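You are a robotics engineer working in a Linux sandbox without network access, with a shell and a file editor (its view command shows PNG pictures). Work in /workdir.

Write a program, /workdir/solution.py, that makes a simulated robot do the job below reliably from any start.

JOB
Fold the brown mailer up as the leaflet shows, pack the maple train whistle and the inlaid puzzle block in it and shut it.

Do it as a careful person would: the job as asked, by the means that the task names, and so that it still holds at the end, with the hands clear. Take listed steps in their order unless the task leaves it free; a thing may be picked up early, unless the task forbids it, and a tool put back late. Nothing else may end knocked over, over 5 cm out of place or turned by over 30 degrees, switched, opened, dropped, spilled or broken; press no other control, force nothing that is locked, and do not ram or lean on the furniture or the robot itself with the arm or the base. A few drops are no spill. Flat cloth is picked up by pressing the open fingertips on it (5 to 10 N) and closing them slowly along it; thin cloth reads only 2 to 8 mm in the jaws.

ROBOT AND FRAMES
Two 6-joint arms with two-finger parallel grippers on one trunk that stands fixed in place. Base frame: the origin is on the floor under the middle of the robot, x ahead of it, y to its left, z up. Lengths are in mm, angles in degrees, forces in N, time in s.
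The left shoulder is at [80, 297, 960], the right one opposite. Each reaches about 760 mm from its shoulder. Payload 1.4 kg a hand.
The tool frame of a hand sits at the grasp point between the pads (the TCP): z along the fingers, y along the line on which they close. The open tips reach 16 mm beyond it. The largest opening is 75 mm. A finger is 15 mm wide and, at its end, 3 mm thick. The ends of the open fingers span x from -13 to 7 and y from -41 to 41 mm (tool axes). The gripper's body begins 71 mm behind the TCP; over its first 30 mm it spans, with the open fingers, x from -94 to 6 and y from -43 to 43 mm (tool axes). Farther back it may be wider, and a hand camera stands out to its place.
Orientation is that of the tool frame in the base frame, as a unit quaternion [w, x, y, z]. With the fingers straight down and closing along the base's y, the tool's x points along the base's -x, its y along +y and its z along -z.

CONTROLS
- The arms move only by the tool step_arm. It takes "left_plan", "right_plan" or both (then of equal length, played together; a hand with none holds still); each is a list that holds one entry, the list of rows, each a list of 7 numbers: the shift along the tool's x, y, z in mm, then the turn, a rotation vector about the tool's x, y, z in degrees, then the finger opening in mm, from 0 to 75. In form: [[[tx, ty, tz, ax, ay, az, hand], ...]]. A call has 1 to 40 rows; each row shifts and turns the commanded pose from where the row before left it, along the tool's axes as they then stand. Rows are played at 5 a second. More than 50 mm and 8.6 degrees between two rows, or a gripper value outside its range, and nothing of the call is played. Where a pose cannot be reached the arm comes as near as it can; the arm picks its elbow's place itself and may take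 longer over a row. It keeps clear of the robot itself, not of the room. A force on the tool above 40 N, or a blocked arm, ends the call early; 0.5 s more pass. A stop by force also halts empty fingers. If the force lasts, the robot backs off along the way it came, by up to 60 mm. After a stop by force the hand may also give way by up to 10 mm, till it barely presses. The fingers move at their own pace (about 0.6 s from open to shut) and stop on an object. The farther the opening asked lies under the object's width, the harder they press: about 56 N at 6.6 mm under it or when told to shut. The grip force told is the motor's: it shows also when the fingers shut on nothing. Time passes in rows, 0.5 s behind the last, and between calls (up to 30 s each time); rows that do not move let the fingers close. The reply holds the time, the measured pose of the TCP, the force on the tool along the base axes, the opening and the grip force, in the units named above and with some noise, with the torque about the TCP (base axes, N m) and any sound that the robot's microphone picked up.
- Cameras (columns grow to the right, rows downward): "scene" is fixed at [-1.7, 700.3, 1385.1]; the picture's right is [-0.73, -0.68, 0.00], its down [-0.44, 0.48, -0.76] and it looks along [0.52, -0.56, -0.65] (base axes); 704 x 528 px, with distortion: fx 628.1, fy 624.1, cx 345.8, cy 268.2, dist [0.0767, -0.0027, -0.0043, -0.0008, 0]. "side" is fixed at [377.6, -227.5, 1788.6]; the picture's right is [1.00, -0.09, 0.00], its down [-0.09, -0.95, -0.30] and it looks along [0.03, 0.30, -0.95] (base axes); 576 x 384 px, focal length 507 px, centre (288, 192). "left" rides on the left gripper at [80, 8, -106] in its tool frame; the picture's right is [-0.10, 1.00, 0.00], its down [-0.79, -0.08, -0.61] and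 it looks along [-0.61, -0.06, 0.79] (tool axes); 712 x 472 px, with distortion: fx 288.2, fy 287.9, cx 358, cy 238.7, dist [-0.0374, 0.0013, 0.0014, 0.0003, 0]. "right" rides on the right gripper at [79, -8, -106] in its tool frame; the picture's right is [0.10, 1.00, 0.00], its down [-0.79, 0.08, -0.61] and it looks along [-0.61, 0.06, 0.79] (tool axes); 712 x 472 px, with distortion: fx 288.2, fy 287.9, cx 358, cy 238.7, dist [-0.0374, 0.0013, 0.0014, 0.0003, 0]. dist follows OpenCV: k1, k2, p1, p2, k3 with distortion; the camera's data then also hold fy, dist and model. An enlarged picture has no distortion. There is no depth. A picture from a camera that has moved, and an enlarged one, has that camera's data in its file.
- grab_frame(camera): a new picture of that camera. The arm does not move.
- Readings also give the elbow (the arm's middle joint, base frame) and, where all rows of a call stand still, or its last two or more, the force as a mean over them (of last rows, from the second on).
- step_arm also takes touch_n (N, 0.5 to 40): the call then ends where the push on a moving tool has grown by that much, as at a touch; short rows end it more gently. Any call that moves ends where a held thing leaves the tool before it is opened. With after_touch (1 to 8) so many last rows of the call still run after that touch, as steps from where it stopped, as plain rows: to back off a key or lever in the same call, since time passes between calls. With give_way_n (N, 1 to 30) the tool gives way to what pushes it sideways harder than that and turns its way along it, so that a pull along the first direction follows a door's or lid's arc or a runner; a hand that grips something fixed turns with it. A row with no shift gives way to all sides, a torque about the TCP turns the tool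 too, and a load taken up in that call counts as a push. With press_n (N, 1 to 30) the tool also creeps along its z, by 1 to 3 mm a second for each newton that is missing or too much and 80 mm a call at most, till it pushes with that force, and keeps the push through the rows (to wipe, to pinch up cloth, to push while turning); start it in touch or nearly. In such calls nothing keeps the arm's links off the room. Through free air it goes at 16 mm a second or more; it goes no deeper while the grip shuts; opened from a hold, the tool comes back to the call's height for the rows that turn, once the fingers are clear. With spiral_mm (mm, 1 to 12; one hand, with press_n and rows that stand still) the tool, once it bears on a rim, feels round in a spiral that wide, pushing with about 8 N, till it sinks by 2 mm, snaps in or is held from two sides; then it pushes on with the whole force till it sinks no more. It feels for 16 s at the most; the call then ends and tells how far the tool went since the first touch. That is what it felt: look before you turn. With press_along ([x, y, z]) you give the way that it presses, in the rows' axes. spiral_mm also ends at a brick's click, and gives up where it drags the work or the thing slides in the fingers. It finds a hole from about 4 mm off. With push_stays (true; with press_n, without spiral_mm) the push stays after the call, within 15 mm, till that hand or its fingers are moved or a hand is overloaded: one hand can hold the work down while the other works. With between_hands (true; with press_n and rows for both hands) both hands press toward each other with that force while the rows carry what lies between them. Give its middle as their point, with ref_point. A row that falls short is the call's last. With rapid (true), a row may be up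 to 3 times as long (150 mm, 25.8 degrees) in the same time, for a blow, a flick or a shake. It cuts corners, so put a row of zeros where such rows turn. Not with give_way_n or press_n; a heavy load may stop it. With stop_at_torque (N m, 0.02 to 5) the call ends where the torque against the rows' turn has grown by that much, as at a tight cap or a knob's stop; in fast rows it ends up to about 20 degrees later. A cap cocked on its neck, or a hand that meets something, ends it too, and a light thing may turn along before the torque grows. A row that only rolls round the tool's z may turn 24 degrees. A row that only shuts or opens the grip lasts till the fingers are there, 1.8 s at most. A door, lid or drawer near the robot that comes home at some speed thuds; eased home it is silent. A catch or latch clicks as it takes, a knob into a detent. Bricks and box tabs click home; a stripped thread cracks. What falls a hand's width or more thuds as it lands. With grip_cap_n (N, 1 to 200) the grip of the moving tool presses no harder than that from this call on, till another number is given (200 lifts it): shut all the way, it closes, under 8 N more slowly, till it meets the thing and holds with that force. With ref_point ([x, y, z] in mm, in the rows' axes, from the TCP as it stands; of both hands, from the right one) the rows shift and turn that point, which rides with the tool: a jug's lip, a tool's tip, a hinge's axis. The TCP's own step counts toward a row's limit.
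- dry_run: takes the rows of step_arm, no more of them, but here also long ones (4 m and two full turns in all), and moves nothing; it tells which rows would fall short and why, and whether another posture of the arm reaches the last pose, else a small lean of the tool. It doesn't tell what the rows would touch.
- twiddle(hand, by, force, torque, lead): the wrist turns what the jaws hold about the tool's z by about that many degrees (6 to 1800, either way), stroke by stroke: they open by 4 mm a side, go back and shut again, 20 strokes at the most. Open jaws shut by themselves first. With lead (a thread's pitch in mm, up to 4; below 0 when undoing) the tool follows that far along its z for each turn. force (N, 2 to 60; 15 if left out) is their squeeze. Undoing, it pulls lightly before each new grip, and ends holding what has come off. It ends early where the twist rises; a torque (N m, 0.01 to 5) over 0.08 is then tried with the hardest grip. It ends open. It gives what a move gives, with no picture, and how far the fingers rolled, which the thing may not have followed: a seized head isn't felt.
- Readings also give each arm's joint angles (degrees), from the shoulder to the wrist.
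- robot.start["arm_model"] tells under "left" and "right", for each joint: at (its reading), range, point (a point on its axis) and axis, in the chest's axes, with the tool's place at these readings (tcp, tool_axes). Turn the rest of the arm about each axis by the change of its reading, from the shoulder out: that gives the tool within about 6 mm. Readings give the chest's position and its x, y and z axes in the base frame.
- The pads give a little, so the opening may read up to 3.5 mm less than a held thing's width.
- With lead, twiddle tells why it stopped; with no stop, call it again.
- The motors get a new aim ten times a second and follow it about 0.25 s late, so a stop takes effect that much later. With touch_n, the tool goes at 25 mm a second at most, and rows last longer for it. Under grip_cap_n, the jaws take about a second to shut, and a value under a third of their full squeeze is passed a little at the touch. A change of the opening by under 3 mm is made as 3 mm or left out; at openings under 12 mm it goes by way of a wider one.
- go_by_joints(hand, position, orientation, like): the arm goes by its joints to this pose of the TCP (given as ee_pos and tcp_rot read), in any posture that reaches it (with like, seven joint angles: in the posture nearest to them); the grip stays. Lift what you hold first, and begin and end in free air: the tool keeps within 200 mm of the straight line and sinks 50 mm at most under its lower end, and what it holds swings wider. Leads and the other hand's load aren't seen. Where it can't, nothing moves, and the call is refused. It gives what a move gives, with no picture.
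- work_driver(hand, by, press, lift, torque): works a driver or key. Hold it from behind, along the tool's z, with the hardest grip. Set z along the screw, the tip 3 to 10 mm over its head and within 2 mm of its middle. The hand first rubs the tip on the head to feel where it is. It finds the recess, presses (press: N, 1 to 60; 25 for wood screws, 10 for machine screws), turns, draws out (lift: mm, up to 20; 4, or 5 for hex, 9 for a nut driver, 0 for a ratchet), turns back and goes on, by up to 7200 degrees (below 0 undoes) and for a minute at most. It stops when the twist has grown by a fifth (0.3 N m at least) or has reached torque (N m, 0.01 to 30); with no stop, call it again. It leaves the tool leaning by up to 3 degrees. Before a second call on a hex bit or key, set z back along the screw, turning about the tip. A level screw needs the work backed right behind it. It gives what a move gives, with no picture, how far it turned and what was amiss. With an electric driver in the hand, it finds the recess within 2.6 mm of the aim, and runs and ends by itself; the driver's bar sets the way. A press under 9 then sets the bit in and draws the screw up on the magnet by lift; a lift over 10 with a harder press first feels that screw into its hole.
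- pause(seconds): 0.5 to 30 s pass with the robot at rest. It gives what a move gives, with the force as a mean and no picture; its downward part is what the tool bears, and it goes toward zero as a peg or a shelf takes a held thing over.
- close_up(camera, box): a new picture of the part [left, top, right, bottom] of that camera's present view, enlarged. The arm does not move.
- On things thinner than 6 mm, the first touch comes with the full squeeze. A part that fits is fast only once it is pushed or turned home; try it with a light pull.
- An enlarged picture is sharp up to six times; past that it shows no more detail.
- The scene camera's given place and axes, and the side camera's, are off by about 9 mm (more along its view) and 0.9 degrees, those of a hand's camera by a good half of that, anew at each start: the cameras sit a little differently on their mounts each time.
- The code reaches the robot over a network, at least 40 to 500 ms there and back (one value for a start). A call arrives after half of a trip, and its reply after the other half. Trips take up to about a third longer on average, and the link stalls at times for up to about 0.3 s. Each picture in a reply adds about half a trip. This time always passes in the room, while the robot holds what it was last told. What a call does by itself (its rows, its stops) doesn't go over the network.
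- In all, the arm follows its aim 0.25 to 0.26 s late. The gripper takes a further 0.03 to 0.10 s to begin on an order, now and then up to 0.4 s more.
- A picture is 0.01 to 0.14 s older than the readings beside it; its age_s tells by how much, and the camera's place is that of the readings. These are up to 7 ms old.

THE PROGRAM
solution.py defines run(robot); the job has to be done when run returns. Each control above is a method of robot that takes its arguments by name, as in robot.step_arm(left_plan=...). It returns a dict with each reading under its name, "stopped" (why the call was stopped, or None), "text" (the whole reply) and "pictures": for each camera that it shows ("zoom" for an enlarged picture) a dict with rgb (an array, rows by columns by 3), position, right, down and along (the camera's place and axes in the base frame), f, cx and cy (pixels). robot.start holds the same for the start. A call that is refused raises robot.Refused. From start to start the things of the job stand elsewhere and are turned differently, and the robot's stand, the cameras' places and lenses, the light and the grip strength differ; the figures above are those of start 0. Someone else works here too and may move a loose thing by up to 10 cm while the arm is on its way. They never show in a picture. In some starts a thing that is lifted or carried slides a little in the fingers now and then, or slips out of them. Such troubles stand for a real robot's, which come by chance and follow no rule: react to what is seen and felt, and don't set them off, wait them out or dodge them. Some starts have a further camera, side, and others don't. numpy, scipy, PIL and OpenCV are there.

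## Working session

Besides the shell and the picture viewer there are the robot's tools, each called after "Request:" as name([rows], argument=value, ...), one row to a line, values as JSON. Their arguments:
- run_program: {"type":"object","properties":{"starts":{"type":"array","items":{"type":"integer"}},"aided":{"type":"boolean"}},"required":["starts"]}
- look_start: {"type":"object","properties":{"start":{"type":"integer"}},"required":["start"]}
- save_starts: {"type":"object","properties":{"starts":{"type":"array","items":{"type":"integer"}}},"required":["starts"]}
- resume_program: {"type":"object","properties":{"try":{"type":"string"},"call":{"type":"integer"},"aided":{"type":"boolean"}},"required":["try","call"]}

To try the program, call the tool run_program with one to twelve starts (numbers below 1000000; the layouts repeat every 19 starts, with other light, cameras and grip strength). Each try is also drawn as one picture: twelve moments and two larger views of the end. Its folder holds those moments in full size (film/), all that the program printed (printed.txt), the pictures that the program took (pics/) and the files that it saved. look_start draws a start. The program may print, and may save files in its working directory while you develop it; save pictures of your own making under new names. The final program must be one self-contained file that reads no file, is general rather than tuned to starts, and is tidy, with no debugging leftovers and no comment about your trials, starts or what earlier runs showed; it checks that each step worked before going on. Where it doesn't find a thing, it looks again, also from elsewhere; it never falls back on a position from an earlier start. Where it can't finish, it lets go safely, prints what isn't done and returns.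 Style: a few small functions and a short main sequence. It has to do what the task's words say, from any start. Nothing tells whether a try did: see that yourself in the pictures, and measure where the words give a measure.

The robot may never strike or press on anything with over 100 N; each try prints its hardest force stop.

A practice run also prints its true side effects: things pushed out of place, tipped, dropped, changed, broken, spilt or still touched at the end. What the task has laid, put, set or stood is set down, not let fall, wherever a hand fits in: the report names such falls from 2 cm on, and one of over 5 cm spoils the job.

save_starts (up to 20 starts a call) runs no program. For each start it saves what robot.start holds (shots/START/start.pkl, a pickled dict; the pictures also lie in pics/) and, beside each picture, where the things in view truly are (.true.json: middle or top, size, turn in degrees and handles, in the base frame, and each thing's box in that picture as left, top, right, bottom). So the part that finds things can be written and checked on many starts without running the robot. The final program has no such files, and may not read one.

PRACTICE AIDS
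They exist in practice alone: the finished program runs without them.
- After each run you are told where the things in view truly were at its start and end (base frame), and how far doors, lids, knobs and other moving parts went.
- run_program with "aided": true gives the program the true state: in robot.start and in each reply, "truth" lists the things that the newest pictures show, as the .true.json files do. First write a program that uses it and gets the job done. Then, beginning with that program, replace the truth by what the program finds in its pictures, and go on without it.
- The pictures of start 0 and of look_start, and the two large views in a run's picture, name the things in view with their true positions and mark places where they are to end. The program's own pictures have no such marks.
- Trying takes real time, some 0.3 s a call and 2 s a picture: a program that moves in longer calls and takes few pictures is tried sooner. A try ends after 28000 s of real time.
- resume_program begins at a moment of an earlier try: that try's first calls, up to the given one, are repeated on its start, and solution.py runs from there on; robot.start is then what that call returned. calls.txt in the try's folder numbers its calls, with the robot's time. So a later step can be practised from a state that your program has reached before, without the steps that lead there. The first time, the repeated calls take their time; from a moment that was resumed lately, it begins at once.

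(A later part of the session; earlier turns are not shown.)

```bash
cd /workdir; cat src/f_moves.py src/g_walls.py
```

```text
# ---------------------------------------------------------------- getting about without knocking anything

PARKED = vec(-45, -15, 110, 70, 90, 0)
PLATFORM_FRONT, PLATFORM_TOP = 162.0, 872.0
TRAY_HALF = vec(80, 100, 22)
# Balls (x, y, z, radius) that fill a finger, measured from its pad, and the gripper's body.
FINGER_BALLS = np.array([
    (6, 1, 14, 2), (-2, 1, 14, 2), (5, 2, 3, 3), (-12, 2, 3, 3), (4, 3, -10, 4), (-23, 3, -10, 4), (2, 6, -24, 6),
    (-35, 6, -24, 6), (-16, 6, -24, 6), (-1, 10, -40, 9), (-25, 10, -40, 9), (-50, 10, -40, 9), (-4, 14, -59, 12),
    (-30, 14, -59, 12), (-56, 14, -59, 12), (-82, 14, -60, 12)], float)
BODY_BALLS = np.array(
    [(x, y, -81, 13) for x in (-83, -57, -31, -5) for y in (-32, 0, 32)] + [(-44, 0, z, 33) for z in (-110, -145, -180)]
    + [(x, 0, -123, 12) for x in (5, 30, 55)] + [(87, 0, -118, 22)], float)


def touch(point, rotation, opening=0, finger=0, push=(0, 0, 0)):
    """The waypoint that has a fingertip (finger 1 or -1 along the tool's y) or the spot between them at a point."""
    tip = FINGERTIP + np.multiply.outer(finger * (opening / 2 + 1), Y)
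    return Way(pose(np.asarray(point, float) - dot(rotation, tip[..., None, :]), rotation), opening, tuple(push))


def arm_balls(arm, joints, opening):
    """Centres and radii of balls that fill the fingers, the gripper's body and the forearm."""
    finger = FINGER_BALLS + (0, opening / 2, 0, 0)
    gripper = np.vstack([finger, finger * (1, -1, 1, 1), BODY_BALLS])
    points, axes, _ = linkage(arm.side, joints)
    (_, _, elbow, bend, wrist, _), yaw_axis = np.moveaxis(points, -2, 0), axes[..., 4, :]
    links = np.stack([*np.linspace(elbow, bend, 6), (bend + wrist) / 2, wrist + 40 * arm.side * yaw_axis], -2)
    return np.concatenate([apply(arm.tool_at(joints), gripper[:, :3]), links], -2), np.r_[gripper[:, 3], [42] * 8]


def ease(arm, way):
    """How far inside their limits the joints are at a waypoint (degrees), or the gripper off the platform (mm)."""
    body = apply(way.tool, [(8, 0, 16), (100, 0, -120), (-44, 0, -190)] +
                 [(x, y, -80) for x in (-94, 6) for y in (-64, 64)])
    room = np.maximum(body[..., 0] - PLATFORM_FRONT, body[..., 2] - PLATFORM_TOP).min(-1)
    return np.minimum(joint_margin(arm.joints_for(way.tool)), room)


def easiest(arm, choices, enough=12):
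    """Of some lists of waypoints, the first that the arm can take with ease, or else the easiest."""
    return max(choices, key=lambda ways: min(enough, *(ease(arm, way) for way in ways)))


class Room:
    """What one arm has to keep clear of: the mailer, the table and the tray, the leaflet, the other arm."""

    def __init__(self, rig, arm, place=None, angles=(), touching=()):
        other = rig.arms[-arm.side]
        self.arm, self.far_end, self.tray, self.touching = arm, rig.far_end, inverse(rig.tray), touching
        self.other, self.other_radii = arm_balls(other, other.goal, max(other.opening, other.width))
        poses = panel_poses(rig.belief.place if place is None else place, {**rig.belief.angles, **dict(angles)})
        self.panels = {name: inverse(panel) for name, panel in poses.items() if name not in touching}

    def gaps(self, joints, opening):
        """For each of the arm's balls, how far it is from the nearest thing."""
        centres, radii = arm_balls(self.arm, joints, opening)
        x, height = centres[..., 0], centres[..., 2] - TABLE
        gaps = {"table": height, "leaflet": self.far_end + 0.3 * height - x,
                "platform": np.maximum(x - PLATFORM_FRONT, centres[..., 2] - PLATFORM_TOP),
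                "tray": np.linalg.norm(np.maximum(abs(apply(self.tray, centres)) - TRAY_HALF, 0), axis=-1),
                "arm": (cdist(centres.reshape(-1, 3), self.other) - self.other_radii).min(1).reshape(x.shape)}
        for name, back in self.panels.items():
            local = apply(back, centres)
            gaps[name] = np.hypot(np.maximum(outside_by(name, local), 0), local[..., 2] - BOARD / 2) - BOARD / 2
        if "table" in self.touching:
            gaps["table"] = height + 99 * (radii < 5)
        self.last = {name: (gap - radii - np.minimum(radii, 12) * 0.6).min(-1) for name, gap in gaps.items()}
        return np.min(list(gaps.values()), 0) - radii, radii

    def gap(self, joints, opening):
        return self.gaps(joints, opening)[0].min(-1)

    def spare(self, way):
        """Room to spare at a waypoint beyond what is wise to keep, which is least at the fingertips."""
        gaps, radii = self.gaps(np.clip(self.arm.joints_for(way.tool), JOINT_LOW, JOINT_HIGH), way.opening)
        return np.minimum((gaps - 0.6 * np.minimum(radii, 12)).min(-1), ease(self.arm, way) - 5)


@dataclass
class Stage:
    """A moment of a motion: a stack of waypoints that would do, given in the mailer's frame."""
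    options: Way
    angles: dict                  # the creases that have changed by then
    touching: tuple = ()
    costs: np.ndarray = 0
    families: np.ndarray = 0      # from stage to stage, a plan keeps to one family
    place: np.ndarray = None


@dataclass
class Plan:
    arm: Arm
    ways: list
    picks: list
    spares: list
    cost: float


def plan(rig, arm, stages, limit=np.inf):
    """Pick a waypoint from each stage, so that the hand has room to spare all along and turns little.

    The plan ends early at a stage that would take its cost over the limit."""
    spares, origins, totals, before = [], [], 0, None
    for stage in stages:
        place = rig.belief.place if stage.place is None else stage.place
        spare = Room(rig, arm, place, stage.angles, stage.touching).spare(stage.options.within(place))
        rotations = stage.options.tool[:, :3, :3].reshape(-1, 9)
        arrivals = np.zeros((len(spare), 1))
        if before:
            arrivals = totals + 6 * (3 - rotations @ before[0].T) + 1e6 * np.not_equal.outer(stage.families, before[1])
        sums = arrivals.min(1) + np.exp(np.minimum(-spare / 3, 10)) + stage.costs
        if before and sums.min() > limit:
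            break
        totals, before = sums, (rotations, stage.families)
        spares.append(spare)
        origins.append(arrivals.argmin(1))
    picks = [totals.argmin()]
    for origin in origins[:0:-1]:
        picks.insert(0, origin[picks[0]])
    ways = [replace(stage.options, tool=stage.options.tool[pick]) for stage, pick in zip(stages, picks)]
    return Plan(arm, ways, picks, [spare[pick] for spare, pick in zip(spares, picks)], totals.min())


def grid(*ranges):
    """All combinations of some values, as one flat array for each range."""
    return [values.ravel() for values in np.meshgrid(*ranges, indexing="ij")]


def route(rig, arm, way, wanted=22):
    """Joint angles that lead to a waypoint by the shortest of some detours that keeps clear of everything."""
    room, opening = Room(rig, arm), max(arm.opening, way.opening)
    low, high = JOINT_LOW + 4, JOINT_HIGH - 4

    def stations(joints):
        tool = arm.tool_at(joints)
        away = unit((tool[:3, 3] - apply(rig.belief.place, (60, 0, 0))) * (1, 1, 0))
        return [joints] + [np.clip(arm.joints_for(pose(up * Z + aside) @ tool), low, high) for up in (50, 110, 190, 280)
                           for aside in (0, 70 * away, -60 * tool[:3, 2], -70 * X)]

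    nodes = stations(arm.goal) + stations(np.clip(arm.joints_for(way.tool), JOINT_LOW, JOINT_HIGH))
    first, last = 0, len(nodes) // 2
    ends = [(apply(arm.tool_at(nodes[end]), FINGERTIP), room.gap(nodes[end], opening)) for end in (first, last)]

    @cache
    def lack(a, b):
        joints = np.linspace(nodes[a], nodes[b], 3 + int(abs(nodes[a] - nodes[b]).max() / 2.5))[1:-1]
        tips = apply(arm.tool_at(joints), FINGERTIP)
        needed = np.min([gap - 2 + 0.15 * np.linalg.norm(tips - end, axis=1) for end, gap in ends], 0)
        return (np.minimum(needed, wanted) - room.gap(joints, opening)).max()

    def length(path):
        return sum(np.linalg.norm((nodes[a] - nodes[b]) * (3, 3, 2, 1.5, 1, 0.5)) for a, b in zip(path, path[1:]))

    paths = sorted(((first, a, b, last) for a in range(last) for b in range(last, len(nodes))), key=length)
    for allowed in (0, 6, 14, 30):
        for start, a, b, end in paths:
            if lack(start, a) <= allowed and lack(b, end) <= allowed and lack(a, b) <= allowed:
                return [nodes[a], nodes[b], nodes[end]]
    raise Unfinished(f"the {arm.name} hand finds no free way")


def travel(rig, arm, way):
    """Take a hand through free air to a waypoint, easing in and out of each leg."""
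    ways, before, arm.trim = [], arm.goal, DROOP
    for joints in route(rig, arm, way):
        if abs(joints - before).max() > 0.01:
            tools = arm.tool_at(np.linspace(before, joints, 6))
            count = 4 + sum(steps_between(start, end, 7, 1.1) for start, end in zip(tools, tools[1:])) // 4
            shares = (1 - np.cos(np.linspace(0, np.pi, count + 1)[1:])) / 2
            ways += [Way(tool, way.opening) for tool in arm.tool_at(before + np.outer(shares, joints - before))]
        before = joints
    rig.move({arm: ways or [way]}, pace=45, rest=2)
    rig.st("come", arm)


def park(rig, arm):
    if abs(arm.goal - PARKED).max() > 3:
        travel(rig, arm, Way(arm.tool_at(PARKED), arm.opening))


# ---------------------------------------------------------------- looking

HAND_CAMERA, GAZE = vec(80, 0, -106), unit(vec(-0.25, 0, 1))


def viewpoint(target, distance, rotation):
    return Way(pose(target - rotation @ (HAND_CAMERA + distance * GAZE), rotation), 75)


def calibrate(rig, arm):
    """Learn an arm's errors from pictures of the flat blank, taken in varied postures."""
    target = apply(rig.belief.place, (20, 50 * arm.side, 0))
    bearing = np.degrees(np.arctan2(*(target - shoulder(arm.side))[1::-1]))
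    for swerve, pitch, roll, distance in ((0, 85, 0, 300), (-40, 70, -75, 240), (50, 60, -50, 230),
                                          (0, 60, 0, 220), (-50, 60, 50, 230), (40, 70, 75, 240)):
        ways = [viewpoint(target, distance + farther, aim(bearing + swerve * share, pitch, roll))
                for share in (1, 0.6, 0.3, 0) for farther in (0, 40, 80)]
        ways = [way for way in ways if ease(arm, way) > 3]
        if ways:
            travel(rig, arm, ways[0])
            rig.look(arm.name)
# ---------------------------------------------------------------- lifting flat panels, moving the blank, raising walls

OUTWARD = {"front": -1, "back": 1}
EAR_LENGTH = 55.3


def ear_of(wall, side):
    return f"{HAND[side]} {wall} ear"


def springs_back_to(angle):
    """Where a crease comes to rest after it has been folded this far."""
    return 0.57 * angle - 6.6


def pry_plan(rig, arm, name, along, width):
    """With one fingertip in a flat panel's crease and one at its edge, the hand leans over and takes the edge along."""
    panel = PANELS[name]
    crease = panel_pose(panel.parent, rig.belief.angles) @ pose(panel.hinge * (1, 1, 0) + along * X,
                                                                axes_from(Z, np.cross(panel.axis, Z)))
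    flat = [other for other in PANELS if panel_pose(other, rig.belief.angles)[2, 2] > 0.94]
    heading, pitch = grid((90, -90), range(45, 130, 5))

    def stage(lean, height, opening, push=0):
        rotation = turn(Y, lean) @ aim(heading, pitch)
        ways = touch((10, 0, height), rotation, opening, np.sign(rotation[:, 0, 1]), (0, 0, -push)).within(crease)
        return Stage(ways, {}, ("table", name, *flat), ((pitch - 90) / 40) ** 2, np.arange(len(pitch)))

    span = width + 10
    return plan(rig, arm, [stage(-3.5, 15, 75), stage(-3.5, 3, 75, 12), stage(-3.5, 3, span, 12), stage(-1.5, 3, span, 12),
                           stage(12, 3, width, 12), stage(52, 3, width - 3, 12), stage(52, 15, 75), stage(20, 60, 75)])


def pry(rig, found):
    arm = found.arm
    hover, down, closed, levelled, begun, leaning, loose, clear = (way.within(rig.belief.place) for way in found.ways)
    travel(rig, arm, hover)
    rig.settle(arm)
    rig.move({arm: [replace(down, push=(0, 0, 0)), down]}, pace=6, rest=2)
    shutting = [closed] * 2 + [closed.toward(levelled, share) for share in np.linspace(0, 1, 10)]
    rig.move({arm: [replace(way, opening=0) for way in shutting]}, grip_cap_n=6)
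    rig.st("caught", arm)
    leans = [levelled.toward(begun, 0.4), levelled.toward(begun, 0.7), begun, leaning]
    rig.move({arm: [replace(way, opening=0) for way in leans]}, pace=12)
    rig.st("leant", arm)
    rig.move({arm: [replace(leaning, opening=75, push=(0, 0, -3)), loose, clear]}, grip_cap_n=200)


def ear_stages(rig, wall, side, folds, places=None):
    """Stages that pinch an ear's corner and then carry its wall through some angles, the ear bending as suits the arm."""
    ear, angles = ear_of(wall, side), rig.belief.angles
    slant, flip, bend = grid(range(30, 111, 10), (1, -1), range(-40, 81, 5))
    corner = np.column_stack([OUTWARD[wall] * (59 + np.interp(slant, (0, 45, 90), (48, 40, 27))),
                              side * (95 + np.interp(slant, (0, 45, 90), (20, 35, 47))), np.full(len(slant), BOARD / 2)])
    fingers = -between(OUTWARD[wall] * X, side * Y, slant)
    grasps, families = pose(corner, axes_from(fingers, flip[:, None] * np.cross(Z, fingers))), slant * flip
    now, first = panel_pose(ear, angles) @ grasps, panel_pose(ear, {wall: folds[0], ear: bend}) @ grasps
    around = pose(apply(now, -7 * Z) - apply(first, -7 * Z)) @ first
    lower_tip = apply(around, FINGERTIP)[:, 2] - 17 * abs(around[:, 2, 1])
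    around = pose(np.clip(7 - lower_tip, 0, 9)[:, None] * around[:, :3, 1] * np.sign(around[:, 2:3, 1])) @ around
    askew = 0.004 * ((bend - angles[ear]) ** 2 + (folds[0] - angles[wall]) ** 2)
    stages = [Stage(Way(pose(-35 * now[:, :3, 2]) @ around, 32), {}, (ear,), askew, families),
              Stage(Way(around, 32), {}, (ear,), askew, families)]
    for fold, place in zip(folds, places or [None] * len(folds)):
        least, most = np.interp(fold, (0, 90, 145), (-10, -25, -40)), np.interp(fold, (90, 120, 145), (80, 10, -10))
        stages.append(Stage(Way(panel_pose(ear, {wall: fold, ear: bend}) @ grasps, 0), {wall: fold}, (ear,),
                            1e3 * ((bend < least) | (bend > most)), families, place))
    return stages


def pinch(rig, arm, outside, around, held):
    """Bring the open fingers round a panel's edge and shut them on it; tells whether they hold it."""
    travel(rig, arm, outside)
    rig.settle(arm)
    rig.move({arm: [around]}, pace=8, rest=2)
    rig.st("around", arm)
    rig.move({arm: [around.toward(held, share) for share in (0.25, 0.5, 0.75, 1)]}, pace=8, rest=3, grip_cap_n=200)
    rig.st("shut", arm)
    return arm.width > 0.8


def let_go(rig, arm, way):
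    """Open the fingers on the way to a waypoint and draw them back from there."""
    way = replace(way, opening=32, push=(0, 0, 0))
    rig.move({arm: [replace(arm.way, opening=20, push=(0, 0, 0)), way]}, pace=15)
    back = easiest(arm, [[way.shifted(up * Z - (45 - up) * way.tool[:3, 2])] for up in (0, 20, 40)])
    rig.move({arm: back}, pace=15)
    rig.st("away", arm)


def wall_plans(rig, wall):
    """Ways to fold a wall farther by one of its ears, with the angles that they pass; the best first."""
    angles, found = rig.belief.angles, []
    for side in HAND:
        if angles[wall] + angles[ear_of(wall, side)] > 18:
            for head_start in (0, 15, 30) if angles[wall] > 12 else (0,):
                folds = np.r_[angles[wall] + head_start:146:14, 153]
                stages = ear_stages(rig, wall, side, folds)
                found += [(plan(rig, arm, stages, limit=25), folds) for arm in rig.arms.values()]
    found = [(each, folds[:len(each.ways) - 2]) for each, folds in found if len(each.ways) > 3]
    return sorted(found, key=lambda item: item[0].cost - item[1][-1])


def fold_by_ear(rig, found, folds):
    arm, (outside, around, *ways) = found.arm, (way.within(rig.belief.place) for way in found.ways)
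    if pinch(rig, arm, outside, around, ways[0]):
        for way in ways[1:]:
            rig.move({arm: [replace(way, push=(0, 0, -3))]}, pace=12, rest=0)
            rig.st("fold", arm)
        rig.call("pause", seconds=25)
        rest = springs_back_to(folds[-1])
        rig.move({arm: [replace(way, push=(0, 0, -1.5)) for way, fold in zip(ways, folds) if fold > rest + 22][::-1]}, pace=12)
        rig.st("back", arm)
        ways = [ways[abs(folds - rest - 8).argmin()]]
    let_go(rig, arm, ways[0])


def shift_plans(rig, side, wall, target):
    """Ways to drag the blank to a place, or part of the way, by a lifted ear of a flat wall; the best first."""
    places = [pose((x, y, TABLE), turn(Z, heading)) for x, y, heading in np.linspace(rig.belief["place"], target, 6)]
    stages = ear_stages(rig, wall, side, [rig.belief[wall]] * len(places), places)
    return sorted(((plan(rig, arm, stages, limit=25), places) for arm in rig.arms.values()),
                  key=lambda item: item[0].cost - 15 * len(item[0].ways))


def shift_by_ear(rig, found, places):
    arm, (outside, around, *ways) = found.arm, map(Way.within, found.ways, places[:1] * 2 + places)
    if pinch(rig, arm, outside, around, ways[0]):
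        rig.move({arm: ways}, pace=15)
        rig.st("dragged", arm)
    let_go(rig, arm, arm.way)


def lift_ear(rig, wall, worth):
    """Pry up the ear of a flat wall that would be worth most once it is up."""
    def merit(side):
        with rig.belief.supposing({ear_of(wall, side): 30}):
            return worth(side)

    choices = [(pry_plan(rig, arm, ear_of(wall, side), OUTWARD[wall] * 83, EAR_LENGTH), merit(side))
               for side in HAND for arm in rig.arms.values()]
    pry(rig, max(choices, key=lambda choice: choice[1] - choice[0].cost)[0])


def off_place(rig, target):
    off = abs(rig.belief["place"] - target)
    return max(off / (12, 15, 5))


def shift_flat(rig, wall, target):
    """One step toward having the blank at a place, while a wall of it is still flat."""
    def merit(item):
        return 15 * len(item[0].ways) - item[0].cost

    lifted = [side for side in HAND if rig.belief[ear_of(wall, side)] > 18]
    found = [item for side in lifted for item in shift_plans(rig, side, wall, target) if len(item[0].ways) > 4]
    if found:
        shift_by_ear(rig, *max(found, key=merit))
    else:
        lift_ear(rig, wall, lambda side: merit(shift_plans(rig, side, wall, target)[0]) - 1e3 * (side in lifted))


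def raise_wall(rig, wall, target):
    for _ in range(10):
        rig.observe()
        if rig.belief[wall] > 72:
            return
        if rig.belief[wall] < 12 and off_place(rig, target) > 1:
            shift_flat(rig, wall, target)
        elif found := wall_plans(rig, wall):
            log(found[0][0].arm.name, found[0][1], found[0][0].cost, np.round(found[0][0].spares))
            fold_by_ear(rig, *found[0])
        else:
            lift_ear(rig, wall, lambda side: max([folds[-1] - each.cost for each, folds in wall_plans(rig, wall)] + [0]))
        for arm in rig.arms.values():
            park(rig, arm)
    raise Unfinished(f"the {wall} wall does not stand")
```

```bash
cd /workdir; cat src/h_sides.py src/j_lid.py; cat dev/harness.py dev/plan.py dev/build.py dev/last.sh
```

```text
# ---------------------------------------------------------------- ears and side walls

# Points on the edges of the shut fingers.
STYLUS = np.array([(x, y * np.interp(z, (-60, -13, 0, 16), (26, 7, 4.5, 2.3)), z) for z in range(16, -70, -4)
                   for x in np.linspace(np.interp(z, (-52, -40, 16), (-90, -58, -4)), 8, 4) for y in (-1, 1)])


def grasps_at(x, y, fingers, flip):
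    """Poses in the flat blank's frame with the board between the pads."""
    x, y, z = np.broadcast_arrays(x, y, np.full(len(flip), BOARD / 2))
    return pose(np.column_stack([x, y, z]), axes_from(fingers, flip[:, None] * np.cross(Z, fingers)))


def grip_plan(rig, arm, name, grasps, goals, costs=0, also=()):
    """Pinch a panel in one of some ways and take it through some sets of crease angles."""
    angles, families = rig.belief.angles, np.arange(len(grasps))
    around = panel_pose(name, angles) @ grasps
    return plan(rig, arm, [Stage(Way(around @ pose(-40 * Z), 32), {}, (name, *also), 0, families),
                           Stage(Way(around, 32), {}, (name, *also), costs, families),
                           *(Stage(Way(panel_pose(name, {**angles, **goal}) @ grasps, 0), goal, (name, *also), 0, families)
                             for goal in goals)])


def hold_plan(rig, arm):
    """Pinch the front wall from above, near the arm's own end and leaning away from the other."""
    lean, flip, along = grid(range(-10, 56, 5), (1, -1), (40, 50, 60))
    grasps = grasps_at(-105, arm.side * along, -between(-X, arm.side * Y, lean), flip)
    body = apply(panel_pose("front", {"front": 90}) @ grasps, BODY_BALLS[:, :3])
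    crowding = np.exp(-(arm.side * body[..., 1] - BODY_BALLS[:, 3]).min(1) / 25)
    return grip_plan(rig, arm, "front", grasps, [{"front": 87}], crowding)


def set_ear(rig, arm, wall, side):
    """Pinch a folded ear from above and bring it, and its wall, square."""
    ear = ear_of(wall, side)
    slant, flip = grid(range(0, 61, 5), (1, -1))
    grasps = grasps_at(OUTWARD[wall] * 99, side * 130, -between(OUTWARD[wall] * X, side * Y, slant), flip)
    found = grip_plan(rig, arm, ear, grasps, [{}, {wall: 92, ear: 90}, {wall: 86, ear: 90}])
    log("set", found.picks[0], np.round(found.spares), found.cost)
    outside, around, held, beyond, square = (way.within(rig.belief.place) for way in found.ways)
    if pinch(rig, arm, outside, around, held):
        rig.move({arm: [beyond]}, pace=6, rest=8)
        rig.st("beyond", arm)
        rig.move({arm: [square]}, pace=3)
    let_go(rig, arm, arm.way)


def hold(rig, arm):
    found = hold_plan(rig, arm)
    log("hold", found.picks, np.round(found.spares), found.cost)
    outside, around, held = (way.within(rig.belief.place) for way in found.ways)
    return pinch(rig, arm, outside, around, replace(held, push=(0, 0, -4)))


def stylus_stage(name, angles, spot, outward, tilts, slants, back=0, push=1.5):
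    """The shut fingers' tip on the underside of a panel, at a spot of the flat blank.

    The hand is tilted off the panel's face, and slanted from a direction along it toward the panel's far edge."""
    tilt, slant, roll = grid(tilts, slants, range(-180, 180, 15))
    far = np.cross(PANELS[name].axis, Z)
    fingers = -between(between(outward, -far, slant), -Z, tilt)
    rotation = axes_from(fingers, Z) @ turn(Z, roll)
    points = vec(*spot, 0) + (STYLUS - FINGERTIP) @ rotation.swapaxes(1, 2)
    proud = np.where(outside_by(name, points) < 0, points[..., 2], 0).max(1)
    ways = touch(vec(*spot, 0) - proud[:, None] * Z - back * fingers, rotation, push=push * Z)
    return Stage(ways.within(panel_pose(name, angles)), angles, (name,), (proud / 10) ** 2)


def ear_plan(rig, arm, wall, side):
    ear, angles = ear_of(wall, side), rig.belief.angles

    def stage(bend, **more):
        return stylus_stage(ear, {**angles, ear: bend}, (OUTWARD[wall] * 87, side * 133), OUTWARD[wall] * X,
                            (-30, -15, 0, 15, 30, 45), (-20, 0, 20, 35, 50), **more)

    start = angles[ear] - 18
    return plan(rig, arm, [stage(start, back=55, push=0), stage(start, push=0),
                           *map(stage, np.linspace(start + 25, 152, 7)), stage(75, push=0), stage(70, back=55, push=0)])


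def fold_ear(rig, arm, wall, side):
    found = ear_plan(rig, arm, wall, side)
    log("ear", wall, side, np.round(found.spares), found.cost)
    above, *ways, loose, clear = (way.within(rig.belief.place) for way in found.ways)
    travel(rig, arm, above)
    rig.settle(arm)
    rig.move({arm: ways[:5]}, pace=12)
    rig.st("half", arm)
    rig.move({arm: ways[5:]}, pace=12)
    rig.call("pause", seconds=20)
    rig.st("swept", arm)
    rig.move({arm: [*ways[-2:-4:-1], loose, clear]}, pace=15)
    rig.st("clear", arm)


def flap_of(side):
    return [f"{HAND[side]} {part}" for part in ("outer", "rim", "inner")]


def side_plan(rig, arm, side):
    """The shut fingers lift a side flap and bend it over; opening, they then roll it down round the ears."""
    pitch, along = grid(range(45, 91, 5), range(-35, 11, 5))

    def stage(y, z, lean, opening, folds, press=0):
        tips = np.column_stack([along, 0 * along + side * y, 0 * along + z])
        ways = touch(tips, turn(X, -side * lean) @ aim(0, pitch), opening, -side, (0, 0, -press))
        touching = ("table", "floor", *flap_of(side), ear_of("front", side), ear_of("back", side))
        return Stage(ways, dict(zip(flap_of(side), folds)), touching, (along / 40) ** 2 + ((pitch - 90) / 80) ** 2)

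    stages = [stage(y, z, 50, 0, (0, 0, 0)) for y, z in ((255, 30), (238, 13), (208, 13))]
    for rise in (25, 45, 65, 85):
        stages.append(stage(*(vec(98, 0) + 104 * vec(*cos_sin(rise))), np.interp(rise, (25, 85), (50, 28)), 0, (rise, 0, 0)))
    for dip in (-60, -35, -10, 15, 35, 52, 66):
        y, z = vec(92, 63) - np.interp(dip, (-10, 66), (42, 59)) * vec(*cos_sin(dip))
        lean = np.interp(dip, (0, 60), (25, 0))
        stages.append(stage(y, z, lean, (102 - y) / cos_sin(lean)[0], (90, 45 + dip / 2, 45 + dip / 2), 2 * (dip > -20)))
    return plan(rig, arm, [*stages, stage(94, 8, 0, 0, (90, 90, 90)), stage(80, 10, 0, 28, (90, 90, 90)),
                           stage(80, 85, 0, 28, (90, 90, 90))])


def latch(rig, arm, side, shut):
    """With the rolled-down wall squeezed between the fingers, lean the hand inward till the tabs click into their slots."""
    centre, rig.heard = apply(shut.tool, FINGERTIP) * (1, 0, 0) + (0, side * 94.5, 10), ""

    def way(lean, press):
        return touch(centre, turn(X, side * lean) @ shut.tool[:3, :3], push=(0, 0, -press)).within(rig.belief.place)

    for lean, press in ((0, 8), (4, 10), (8, 12), (12, 14), (16, 16), (20, 16), (24, 16)):
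        rig.move({arm: [way(lean, press)]}, pace=6, rest=3)
        rig.st(f"lean {lean}", arm)
    rig.move({arm: [way(10, 10), way(0, 4)]}, pace=6)
    return "click" in rig.heard


def fold_side(rig, arm, holder, side):
    """Tip the mailer so that the fingers get under a side flap, then roll the flap up, over and down."""
    found, place, held = side_plan(rig, arm, side), rig.belief.place, holder.way
    log("side", side, np.round(found.spares), found.cost)
    ways = [way.within(place) for way in found.ways]
    pivot = place @ pose((0, -side * (100 if rig.belief[flap_of(-side)[0]] > 60 else 150), 0))
    travel(rig, arm, ways[0])
    rig.settle(arm)
    rig.move({holder: [replace(held.within(pivot @ pose(rotation=turn(X, side * 7.5)) @ inverse(pivot)), push=(0, 0, 0))]}, pace=4)
    rig.move({arm: ways[1:3]}, pace=10)
    rig.st("under", arm)
    rig.move({arm: [ways[3]], holder: [held]}, pace=6)
    rig.move({arm: ways[4:10]}, pace=10)
    rig.st("over", arm)
    rig.move({arm: ways[10:-2]}, pace=6, rest=4)
    rig.st("shut", arm, holder)
    let_go(rig, holder, holder.way)
    park(rig, holder)
    rig.mark("squeezed")
    if side == RIGHT:
        carry(rig, arm, (rig.belief["place"][0], 120, 3))
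    latch(rig, arm, side, found.ways[-3])
    rig.move({arm: [way.within(rig.belief.place) for way in found.ways[-2:]]}, pace=10)
    rig.st("out", arm)


def carry(rig, arm, target):
    """Slide the mailer, which a hand holds by a wall, to another place."""
    held = arm.way.within(inverse(rig.belief.place))
    places = [pose((x, y, TABLE), turn(Z, heading)) for x, y, heading in np.linspace(rig.belief["place"], target, 6)]
    rig.move({arm: [replace(held.within(place), push=(0, 0, 0)) for place in places]}, pace=10, rest=3)
    rig.belief.reset("place", target, (6, 6, 3))
    rig.st("carried", arm)
# ---------------------------------------------------------------- the lid

TUCKED = 116.0          # here the tuck meets the wings; folded no farther, it springs back against the front wall


def crease_frame(name, angles):
    """A frame on a panel's crease that rides with its parent: x toward the unfolded panel, z the way that it folds."""
    panel = PANELS[name]
    return panel_pose(panel.parent, angles) @ pose(panel.hinge, axes_from(Z, np.cross(Z, panel.axis)))


def clamp_plan(rig, arm):
    """Pinch the lid itself, reaching across its unfolded wing."""
    slant, flip, along = grid(range(0, 56, 5), (1, -1), (170, 185, 200))
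    grasps = grasps_at(along, arm.side * 80, -between(arm.side * Y, X, slant), flip)
    return grip_plan(rig, arm, "lid", grasps, [{}], ((slant - 30) / 40) ** 2, (f"{arm.name} wing",))


def bend_plan(rig, arm, name, farthest):
    """Pinch a flap of the lid and bend it over."""
    slant, flip = grid(range(10, 81, 10), (1, -1))
    outward, along = (X, arm.side * Y) if name == "tuck" else (arm.side * Y, X)
    spot = vec(268, arm.side * 66) if name == "tuck" else vec(198, arm.side * 123)
    grasps = grasps_at(*spot, -between(outward, along, slant), flip)
    return grip_plan(rig, arm, name, grasps, [{name: fold} for fold in np.linspace(rig.belief[name], farthest, 7)])


def bend(rig, arm, name, farthest):
    found = bend_plan(rig, arm, name, farthest)
    log("bend", name, found.picks[0], np.round(found.spares), found.cost)
    outside, around, *ways = (way.within(rig.belief.place) for way in found.ways)
    if pinch(rig, arm, outside, around, ways[0]):
        rig.move({arm: ways[1:]}, pace=12)
        rig.st("bend", arm, rig.arms[-arm.side])
        rig.call("pause", seconds=25)
        rig.move({arm: ways[-2:-4:-1]}, pace=12)
    let_go(rig, arm, arm.way)


def rolling_stages(rig, name, tilt, flip, along, radius, moment, farthest):
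    """One fingertip bends a flap of the lid on over, while the other comes round behind the lid."""
    fingers = -between(X, Y, tilt)
    rotation, crease = axes_from(fingers, flip[:, None] * np.cross(Z, fingers)), crease_frame(name, rig.belief.angles)
    start = rig.belief[name]

    def stage(fold, opening, back=0, press=0):
        outward = between(-Z, X, fold)
        tips = radius * between(X, Z, fold) + 2 * outward + np.outer(along, Y) - back * fingers
        ways = touch(tips, rotation, opening, flip, -press * outward).within(crease)
        touching = (name, "lid") if fold > 100 else (name,)
        return Stage(ways, {name: np.clip(fold, start, 175)}, touching, (tilt / 60) ** 2, np.arange(len(tilt)))

    def span(fold):
        return radius * cos_sin(max(fold, 90))[1] + np.interp(fold, (90, 150, 175), (12, 6, -2))

    bending = [stage(fold, span(fold), 0, moment / radius * (fold < 150)) for fold in np.linspace(start + 10, farthest, 7)]
    return [stage(start - 25, 32, 45), stage(start - 25, 32), *bending]


def roll(rig, arm, ways):
    """Go through the waypoints that roll a flap over, with the other hand braced against them."""
    holder = rig.arms[-arm.side]
    held = holder.way
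    travel(rig, arm, ways[0])
    rig.settle(arm)
    for way in ways[1:]:
        braced = replace(held, push=-way.push, at=apply(inverse(held.tool) @ way.tool, FINGERTIP))
        rig.move({arm: [way], holder: [braced]}, pace=10)
        rig.st("roll", arm, holder)


def flatten_plan(rig, arm):
    tilt, flip, along = grid(range(-40, 41, 10), (1, -1), -arm.side * vec(178, 190))
    return plan(rig, arm, rolling_stages(rig, f"{arm.name} wing", tilt, flip, along, 32, 110, 176))


def flatten(rig, arm):
    """Fold a wing flat onto the lid and keep both squeezed."""
    found = flatten_plan(rig, arm)
    log("flatten", np.round(found.spares), found.cost)
    roll(rig, arm, [way.within(rig.belief.place) for way in found.ways])
    rig.call("pause", seconds=25)
    rig.st("flat", arm)


def unroll(rig, arm):
    """Open the fingers that squeeze a wing, so that it springs back clear of them."""
    held = arm.way
    toward = np.sign(held.tool[:3, 1] @ (rig.belief.place @ panel_pose("lid", rig.belief.angles))[:3, 2]) * held.tool[:3, 1]
    opened = replace(held.shifted(22 * toward), opening=65)
    rig.move({arm: [opened, opened.shifted(-35 * held.tool[:3, 2]), opened.shifted(-70 * held.tool[:3, 2])]}, pace=8)
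    rig.st("unrolled", arm)


def close_plan(rig, arm):
    """The fingers roll the tuck over and ride on its corner with the lid, till it is inside the front wall."""
    tilt, flip, along = grid(range(-30, 31, 10), (1, -1), (-25, 0, 25))

    def stage(lid, lag, opening, tip, finger, press, prop=0, up=0):
        fingers = -between(X, Y, tilt) @ turn(Y, lag).T
        rotation = axes_from(fingers, flip[:, None] * np.cross(turn(Y, lag) @ Z, fingers))
        angles = {**rig.belief.angles, "lid": lid, "tuck": 100}
        ways = touch(tip + np.outer(along, Y), rotation, opening, finger * flip, (-prop, 0, press))
        ways = ways.within(pose(up * Z) @ crease_frame("tuck", angles))
        return Stage(ways, angles, ("tuck", "lid"), (along / 40) ** 2, np.arange(len(tilt)))

    on_tuck, on_lid = 38 * between(X, Z, TUCKED) + 2 * between(-Z, X, TUCKED), vec(-36, 0, -1.5)
    lids = np.linspace(rig.belief["lid"], 70, 8)
    riding = [stage(lid, lag, 36.5 / cos_sin(lag)[0] - 2, on_tuck, 1, 2, np.interp(lid, (0, 35, 60), (4, 3, 1)))
              for lid, lag in zip(lids, np.interp(lids, (0, 30, 70), (0, 22, 42)))]
    return plan(rig, arm, [*rolling_stages(rig, "tuck", tilt, flip, along, 38, 210, TUCKED), *riding,
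                           stage(72, 66, 50, on_lid, -1, 2), stage(78, 78, 50, on_lid, -1, 3),
                           stage(90, 90, 50, on_lid, -1, 12), stage(90, 90, 50, on_lid, -1, 0, up=60)])


def close_lid(rig, arm):
    found, holder = close_plan(rig, arm), rig.arms[-arm.side]
    log("close", np.round(found.spares), found.cost)
    ways = [way.within(rig.belief.place) for way in found.ways]
    roll(rig, arm, ways[:9])
    rig.move({arm: [replace(arm.way, opening=0)]}, rest=6, grip_cap_n=7)
    ways[9:17] = [replace(way, opening=0) for way in ways[9:17]]
    rig.move({arm: [ways[9]], holder: [replace(holder.way, push=(0, 0, 0))]}, pace=8)
    rig.st("vee", arm, holder)
    unroll(rig, holder)
    rig.mark("vee")
    for way in ways[10:]:
        rig.move({arm: [way]}, pace=8, rest=2)
        rig.st("close", arm)


def fold_wings(rig):
    first, second = rig.right, rig.left
    found = clamp_plan(rig, first)
    pinch(rig, first, *(way.within(rig.belief.place) for way in found.ways))
    rig.observe()
    bend(rig, second, f"{second.name} wing", 120)
    rig.fake(f"{second.name} wing", 68)
    rig.observe()
    flatten(rig, second)
    rig.fake(f"{second.name} wing", 172)
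    let_go(rig, first, first.way)
    rig.observe()
    bend(rig, first, f"{first.name} wing", 120)
    rig.fake(f"{first.name} wing", 68)
    rig.observe()
    rig.mark("bent")
    bend(rig, first, "tuck", 82)
    rig.fake("tuck", 44)
    rig.observe()
    flatten(rig, first)
    rig.fake(f"{first.name} wing", 172)
    unroll(rig, second)
    rig.fake(f"{second.name} wing", 104)
    rig.observe()
    rig.mark("wings")
"""dev harness round the core: logging, truth, marks for resume"""
import sys,os,re,pickle,copy,builtins,glob,time
sys.path.insert(0,'/workdir/dev')
import core
from core import *
import model, geo
np.set_printoptions(precision=1,suppress=True,linewidth=190)
def log(*a):
    with open('log.txt','a') as f: builtins.print(*a,file=f)
core.log=log
def say(*a): log(*a); builtins.print(*a)
TRUE={'front wall':'front','back wall':'back','lid':'lid','tuck flap':'tuck'}
SHORT={'front':'F','back':'B','lid':'lid','tuck':'tuck'}
for s,k in (('left','L'),('right','R')):
    for a,b_,c in (('outer wall','outer','O'),('wall top','rim','T'),('inner wall','inner','I'),('front ear','front ear','f'),('back ear','back ear','b'),('lid wing','wing','W')):
        TRUE[f'{s} {a}']=f'{s} {b_}'; SHORT[f'{s} {b_}']=k+c
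class Dev(Rig):
    watch=0; touching=(); tray=pose((486,-243,TABLE),turn(Z,-85))
    def __init__(s,robot):
        super().__init__(robot); s.n=0; s.truth={}; s.marks={}; s.note(robot.start); s.t=0; s.keep=[]
    def note(s,r):
        for t in r.get('truth',[]) or []: s.truth[t['name'].replace('brown mailer ','')]=t
    def call(s,control,**k):
        s.n+=1
        if s.robot is None:
            for a in s.arms.values(): a.joints=a.goal; a.reading=linkage(a.side,a.goal)[2]; a.width=max(a.opening,2)
            return {'stopped':None,'text':''}
        try: r=super().call(control,**k)
        except s.robot.Refused as e:
            log('REFUSED',s.n,e); s.n-=1; raise
        s.note(r); s.t=r.get('time',s.t)
        if control not in('grab_frame','close_up'):
            for l in r['text'].split('\n'):
                if l.strip() and not re.match(r'(time|stops so far|left_|right_|chest|(left|right) joints allow)',l): log('   >>',s.n,l[:260])
        return r
    def look(s,camera):
        if s.robot is not None: return super().look(camera)
    def picture(s,camera):
        if s.robot is None: return
        p=super().picture(camera)
        os.makedirs('obs',exist_ok=True)
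        data={k:v for k,v in p.data.items() if k!='rgb'}
        pickle.dump(dict(n=s.n,camera=camera,data=data,reading={a.side:a.reading for a in s.arms.values()},width={a.side:a.width for a in s.arms.values()},belief=copy.deepcopy(s.belief),truth=copy.deepcopy(s.truth)),open(f'obs/{s.n:03d}.pkl','wb'))
        return p
    def move(s,paths,*a,**k):
        worst=(99,); cur={arm:arm.way for arm in s.arms.values()}; low=(99,)
        for leg in range(max(map(len,paths.values()))):
            nxt={arm:(paths[arm][min(leg,len(paths[arm])-1)] if arm in paths else cur[arm]) for arm in cur}
            for arm in paths:
                q=arm.joints_for(nxt[arm].tool); low=min(low,(round(joint_margin(q)),leg,arm.name,q.round().tolist()))
            if np.linalg.norm(nxt[s.left].tool[:3,3]-nxt[s.right].tool[:3,3])<330 and (leg%2==0 or leg==max(map(len,paths.values()))-1):
                worst=min(worst,(round(model.arm_gap(nxt[s.left].tool,nxt[s.left].opening,nxt[s.right].tool,nxt[s.right].opening)),leg))
            cur=nxt
        for arm in paths:
            g=min(model.body_gap(arm.name,w.tool) for w in paths[arm][::2]+paths[arm][-1:])
            if g<5: log('!! platform',s.n+1,arm.name,round(g))
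        for arm in paths:
            if s.watch:
                g=s.gaps(arm,paths[arm][-1],s.watch); g={k:v for k,v in g.items() if k not in s.touching}
                if g: log('!! near',s.n+1,arm.name,g)
        if worst[0]<8: log('!! hands gap',s.n+1,worst)
        if low[0]<0: log('!! reach',s.n+1,low)
        return super().move(paths,*a,**k)
    def settle(s,*arms,**k):
        super().settle(*arms,**k)
        if s.robot is not None:
            for a in arms:
                with open('trim.txt','a') as f: builtins.print(a.side,*a.goal.round(2),*(a.command-a.joints).round(2),*a.heading.round(2),file=f)
    def fake(s,name,a):
        if s.robot is None: s.truth[{v:k for k,v in TRUE.items()}[name]]={'now':a}; s.belief.reset(name,a,.05)
    def true_angles(s): return {TRUE[k]:t['now'] for k,t in s.truth.items() if k in TRUE}
    def true_place(s):
        m=s.truth['brown mailer']; return vec(*m['centre'][:2],wrapped(m['yaw']+90,180))
    def state(s):
        if 'brown mailer' not in s.truth: return ''
        a=s.true_angles(); m=s.truth['brown mailer']
        box=[k for k in HINGES if k not in('lid','tuck') and 'wing' not in k]
        if all(abs(a.get(k,0)-90)<5 for k in box): a={k:v for k,v in a.items() if k not in box}
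        for side in HAND.values():
            mine=[k for k in box if k.startswith(side)]
            if all(abs(a.get(k,0)-90)<5 for k in mine): a={k:v for k,v in a.items() if k not in mine}
        return ' '.join(f'{SHORT[k]}={a[k]:.0f}' for k in HINGES if abs(a.get(k,0))>2.5)+f" | {s.true_place()} z{m['centre'][2]:.0f} t{m.get('tilt')}"
    def tip(s,arm,finger=0): return apply(inverse(s.belief.place)@arm.tool,FINGERTIP+finger*(arm.width/2+1)*Y)
    def st(s,tag,*arms,finger=0):
        log(f'[{s.n}] {tag}',*[f'{a.name[0]}{s.tip(a,finger)} F{(s.belief.place[:3,:3].T@a.force).round().astype(int)} w{a.width:.0f}/{getattr(a,"squeeze",0):.0f}' for a in arms],s.state())
    def mark(s,name):
        s.marks[name]=pickle.dumps({k:v for k,v in s.__dict__.items() if k not in('robot','marks')})
        pickle.dump(s.marks,open('marks.pkl','wb')); log('MARK',name,s.n,f't={s.t:.0f}',s.state())
    def sync(s,doubt=0.05):
        "take the angles and the place's change from the truth"
        for k,v in s.true_angles().items(): s.belief.reset(k,v,doubt)
        s.belief.mean[s.belief.slots['place']]=s.true_place()+s.gauge
    def observe(s): s.sync(); log(f'[{s.n}] t={s.t:.0f} observe',s.state())
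    def set_gauge(s): s.gauge=s.belief['place']-s.true_place(); log('gauge',s.gauge)
    def gaps(s,arm,way=None,lim=8):
        M=arm.tool if way is None else way.tool
        return model.box_gaps(M,arm.width if way is None else way.opening,{SHORT[k]:v for k,v in s.belief.angles.items()},s.belief.place,arm.name,lim)
def resume(robot,run,name):
    marks=pickle.load(open(glob.glob(f'/workdir/runs/{run}*')[0]+'/marks.pkl','rb'))
    s=Dev.__new__(Dev); s.__dict__.update(pickle.loads(marks[name])); s.robot=robot; s.marks={name:marks[name]}; s.far_end=getattr(s,'far_end',710)
    for a in s.arms.values() if robot else ():
        before=a.reading; a.read(robot.start) if 'left_ee_pos' in robot.start else None
        if abs(before-a.reading).max()>1: say('RESUME MISMATCH',a.name,before[:3,3],a.reading[:3,3])
    return s
def begin(robot):
    rig=Dev(robot); rig.belief.reset('place',rig.true_place(),(1,1,.3))
    rig.far_end=apply(rig.belief.place,[(286,70,0),(286,-70,0)])[:,0].max()+10
    for arm in rig.arms.values(): park(rig,arm)
    for arm in (rig.left,rig.right):
        calibrate(rig,arm); park(rig,arm); log(arm.name,rig.belief[arm.name],rig.belief.doubt(arm.name))
    rig.set_gauge()
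    if 'side' in robot.start['pictures']: rig.picture('side')
    return rig
"""offline feasibility helpers"""
import sys; sys.path.insert(0,'/workdir/dev')
from harness import *
LAY=[(315,253,-24),(330,99,-13),(371,273,8),(468,237,37),(332,276,16),(389,175,-37),(397,57,-13),(264,111,3),(329,240,22),(409,166,8),(467,205,32),(356,51,-6),(367,205,-21),(299,222,-5),(303,160,7),(418,30,4),(325,108,4),(472,242,-39),(276,164,26)]
def PL(x,y,h): return pose((x,y,TABLE),turn(Z,h))
FLAT={k:0. for k in HINGES}
E0=np.zeros(15)
def margin(side,tool): return joint_margin(readings_for(side,tool,E0))
_c={}
def cloud(g):
    g=round(g)
    if g not in _c:
        P=model.gripper_parts(g); _c[g]=(np.vstack([P['f+'][::3],P['f-'][::3]]),np.vstack([P[k][::2] for k in model.BODY]))
    return _c[g]
def dist(name,M,pts):
    L=apply(inverse(M),pts); d2=outside_by(name,L); dz=abs(L[:,2]-1.5)-1.5
    return np.where((d2<0)&(dz<0),np.maximum(d2,dz),np.hypot(np.maximum(d2,0),np.maximum(dz,0))).min()
def gaps(tool,g,ang,touching=()):
    "tool in box frame"
    f,b=(apply(tool,c) for c in cloud(g)); al=np.vstack([f,b]); out={'table':al[:,2].min()}
    for k,M in panel_poses(np.eye(4),ang).items(): out[k]=dist(k,M,b if k in touching else al)
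    return out
def worst(d): k=min(d,key=d.get); return round(d[k]),SHORT.get(k,k)
def platform(tool):
    body=apply(tool,[(8,0,16),(100,0,-120),(-44,0,-190)]+[(x,y,-80) for x in(-94,6) for y in(-64,64)])
    return np.maximum(body[:,0]-160,body[:,2]-872).min()
def grasp(sx,side,r,d,phi,flip):
    c,s=cos_sin(phi)
    return pose((sx*(59+r),side*(95+d),1.5),axes_from(-vec(sx*c,side*s,0),flip*vec(sx*s,-side*c,0)))
class FakeRobot:
    start=pickle.load(open('/workdir/shots/9/start.pkl','rb'))
def blank_rig(place=(400,180,0),**angles):
    rig=Dev(FakeRobot); rig.robot=None; rig.far_end=2000; rig.belief.reset('place',place,.1); rig.gauge=np.zeros(3)
    rig.tray=pose((486,-243,TABLE),turn(Z,-85))
    for a in rig.arms.values():
        a.joints=PARKED.copy(); a.restart()
    for k,v in angles.items(): rig.belief.reset({v:k for k,v in SHORT.items()}[k],v,.1)
    return rig
def why(rig,arm,stages,p):
    out=[]
    for st,w in zip(stages,p.ways):
        pl=rig.belief.place if st.place is None else st.place; r=Room(rig,arm,pl,st.angles,st.touching); w=w.within(pl); s=r.spare(w)
        q=arm.joints_for(w.tool); m=np.minimum(q-JOINT_LOW,JOINT_HIGH-q); d={**r.last,f'j{m.argmin()+1}':m.min()-5,'plat':ease(arm,w)-4.99}; k=min(d,key=d.get)
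        out.append(f'{s:.0f}{SHORT.get(k,k)[:4]}')
    return ' '.join(out)
"""concatenate src/*.py into dev/core.py (and, with 'final', solution.py)"""
import glob,sys
def build():
    text='\n\n'.join(open(f).read() for f in sorted(glob.glob('/workdir/src/[a-z]_*.py')))
    open('/workdir/dev/core.py','w').write(text); return text
if __name__=='__main__':
    t=build()
    if 'final' in sys.argv: open('/workdir/solution.py','w').write(t)
    print(t.count('\n'),'lines')
d=$(ls -dt /workdir/runs/${2}* | head -1); echo $d; cut -c1-${1:-200} $d/log.txt
```

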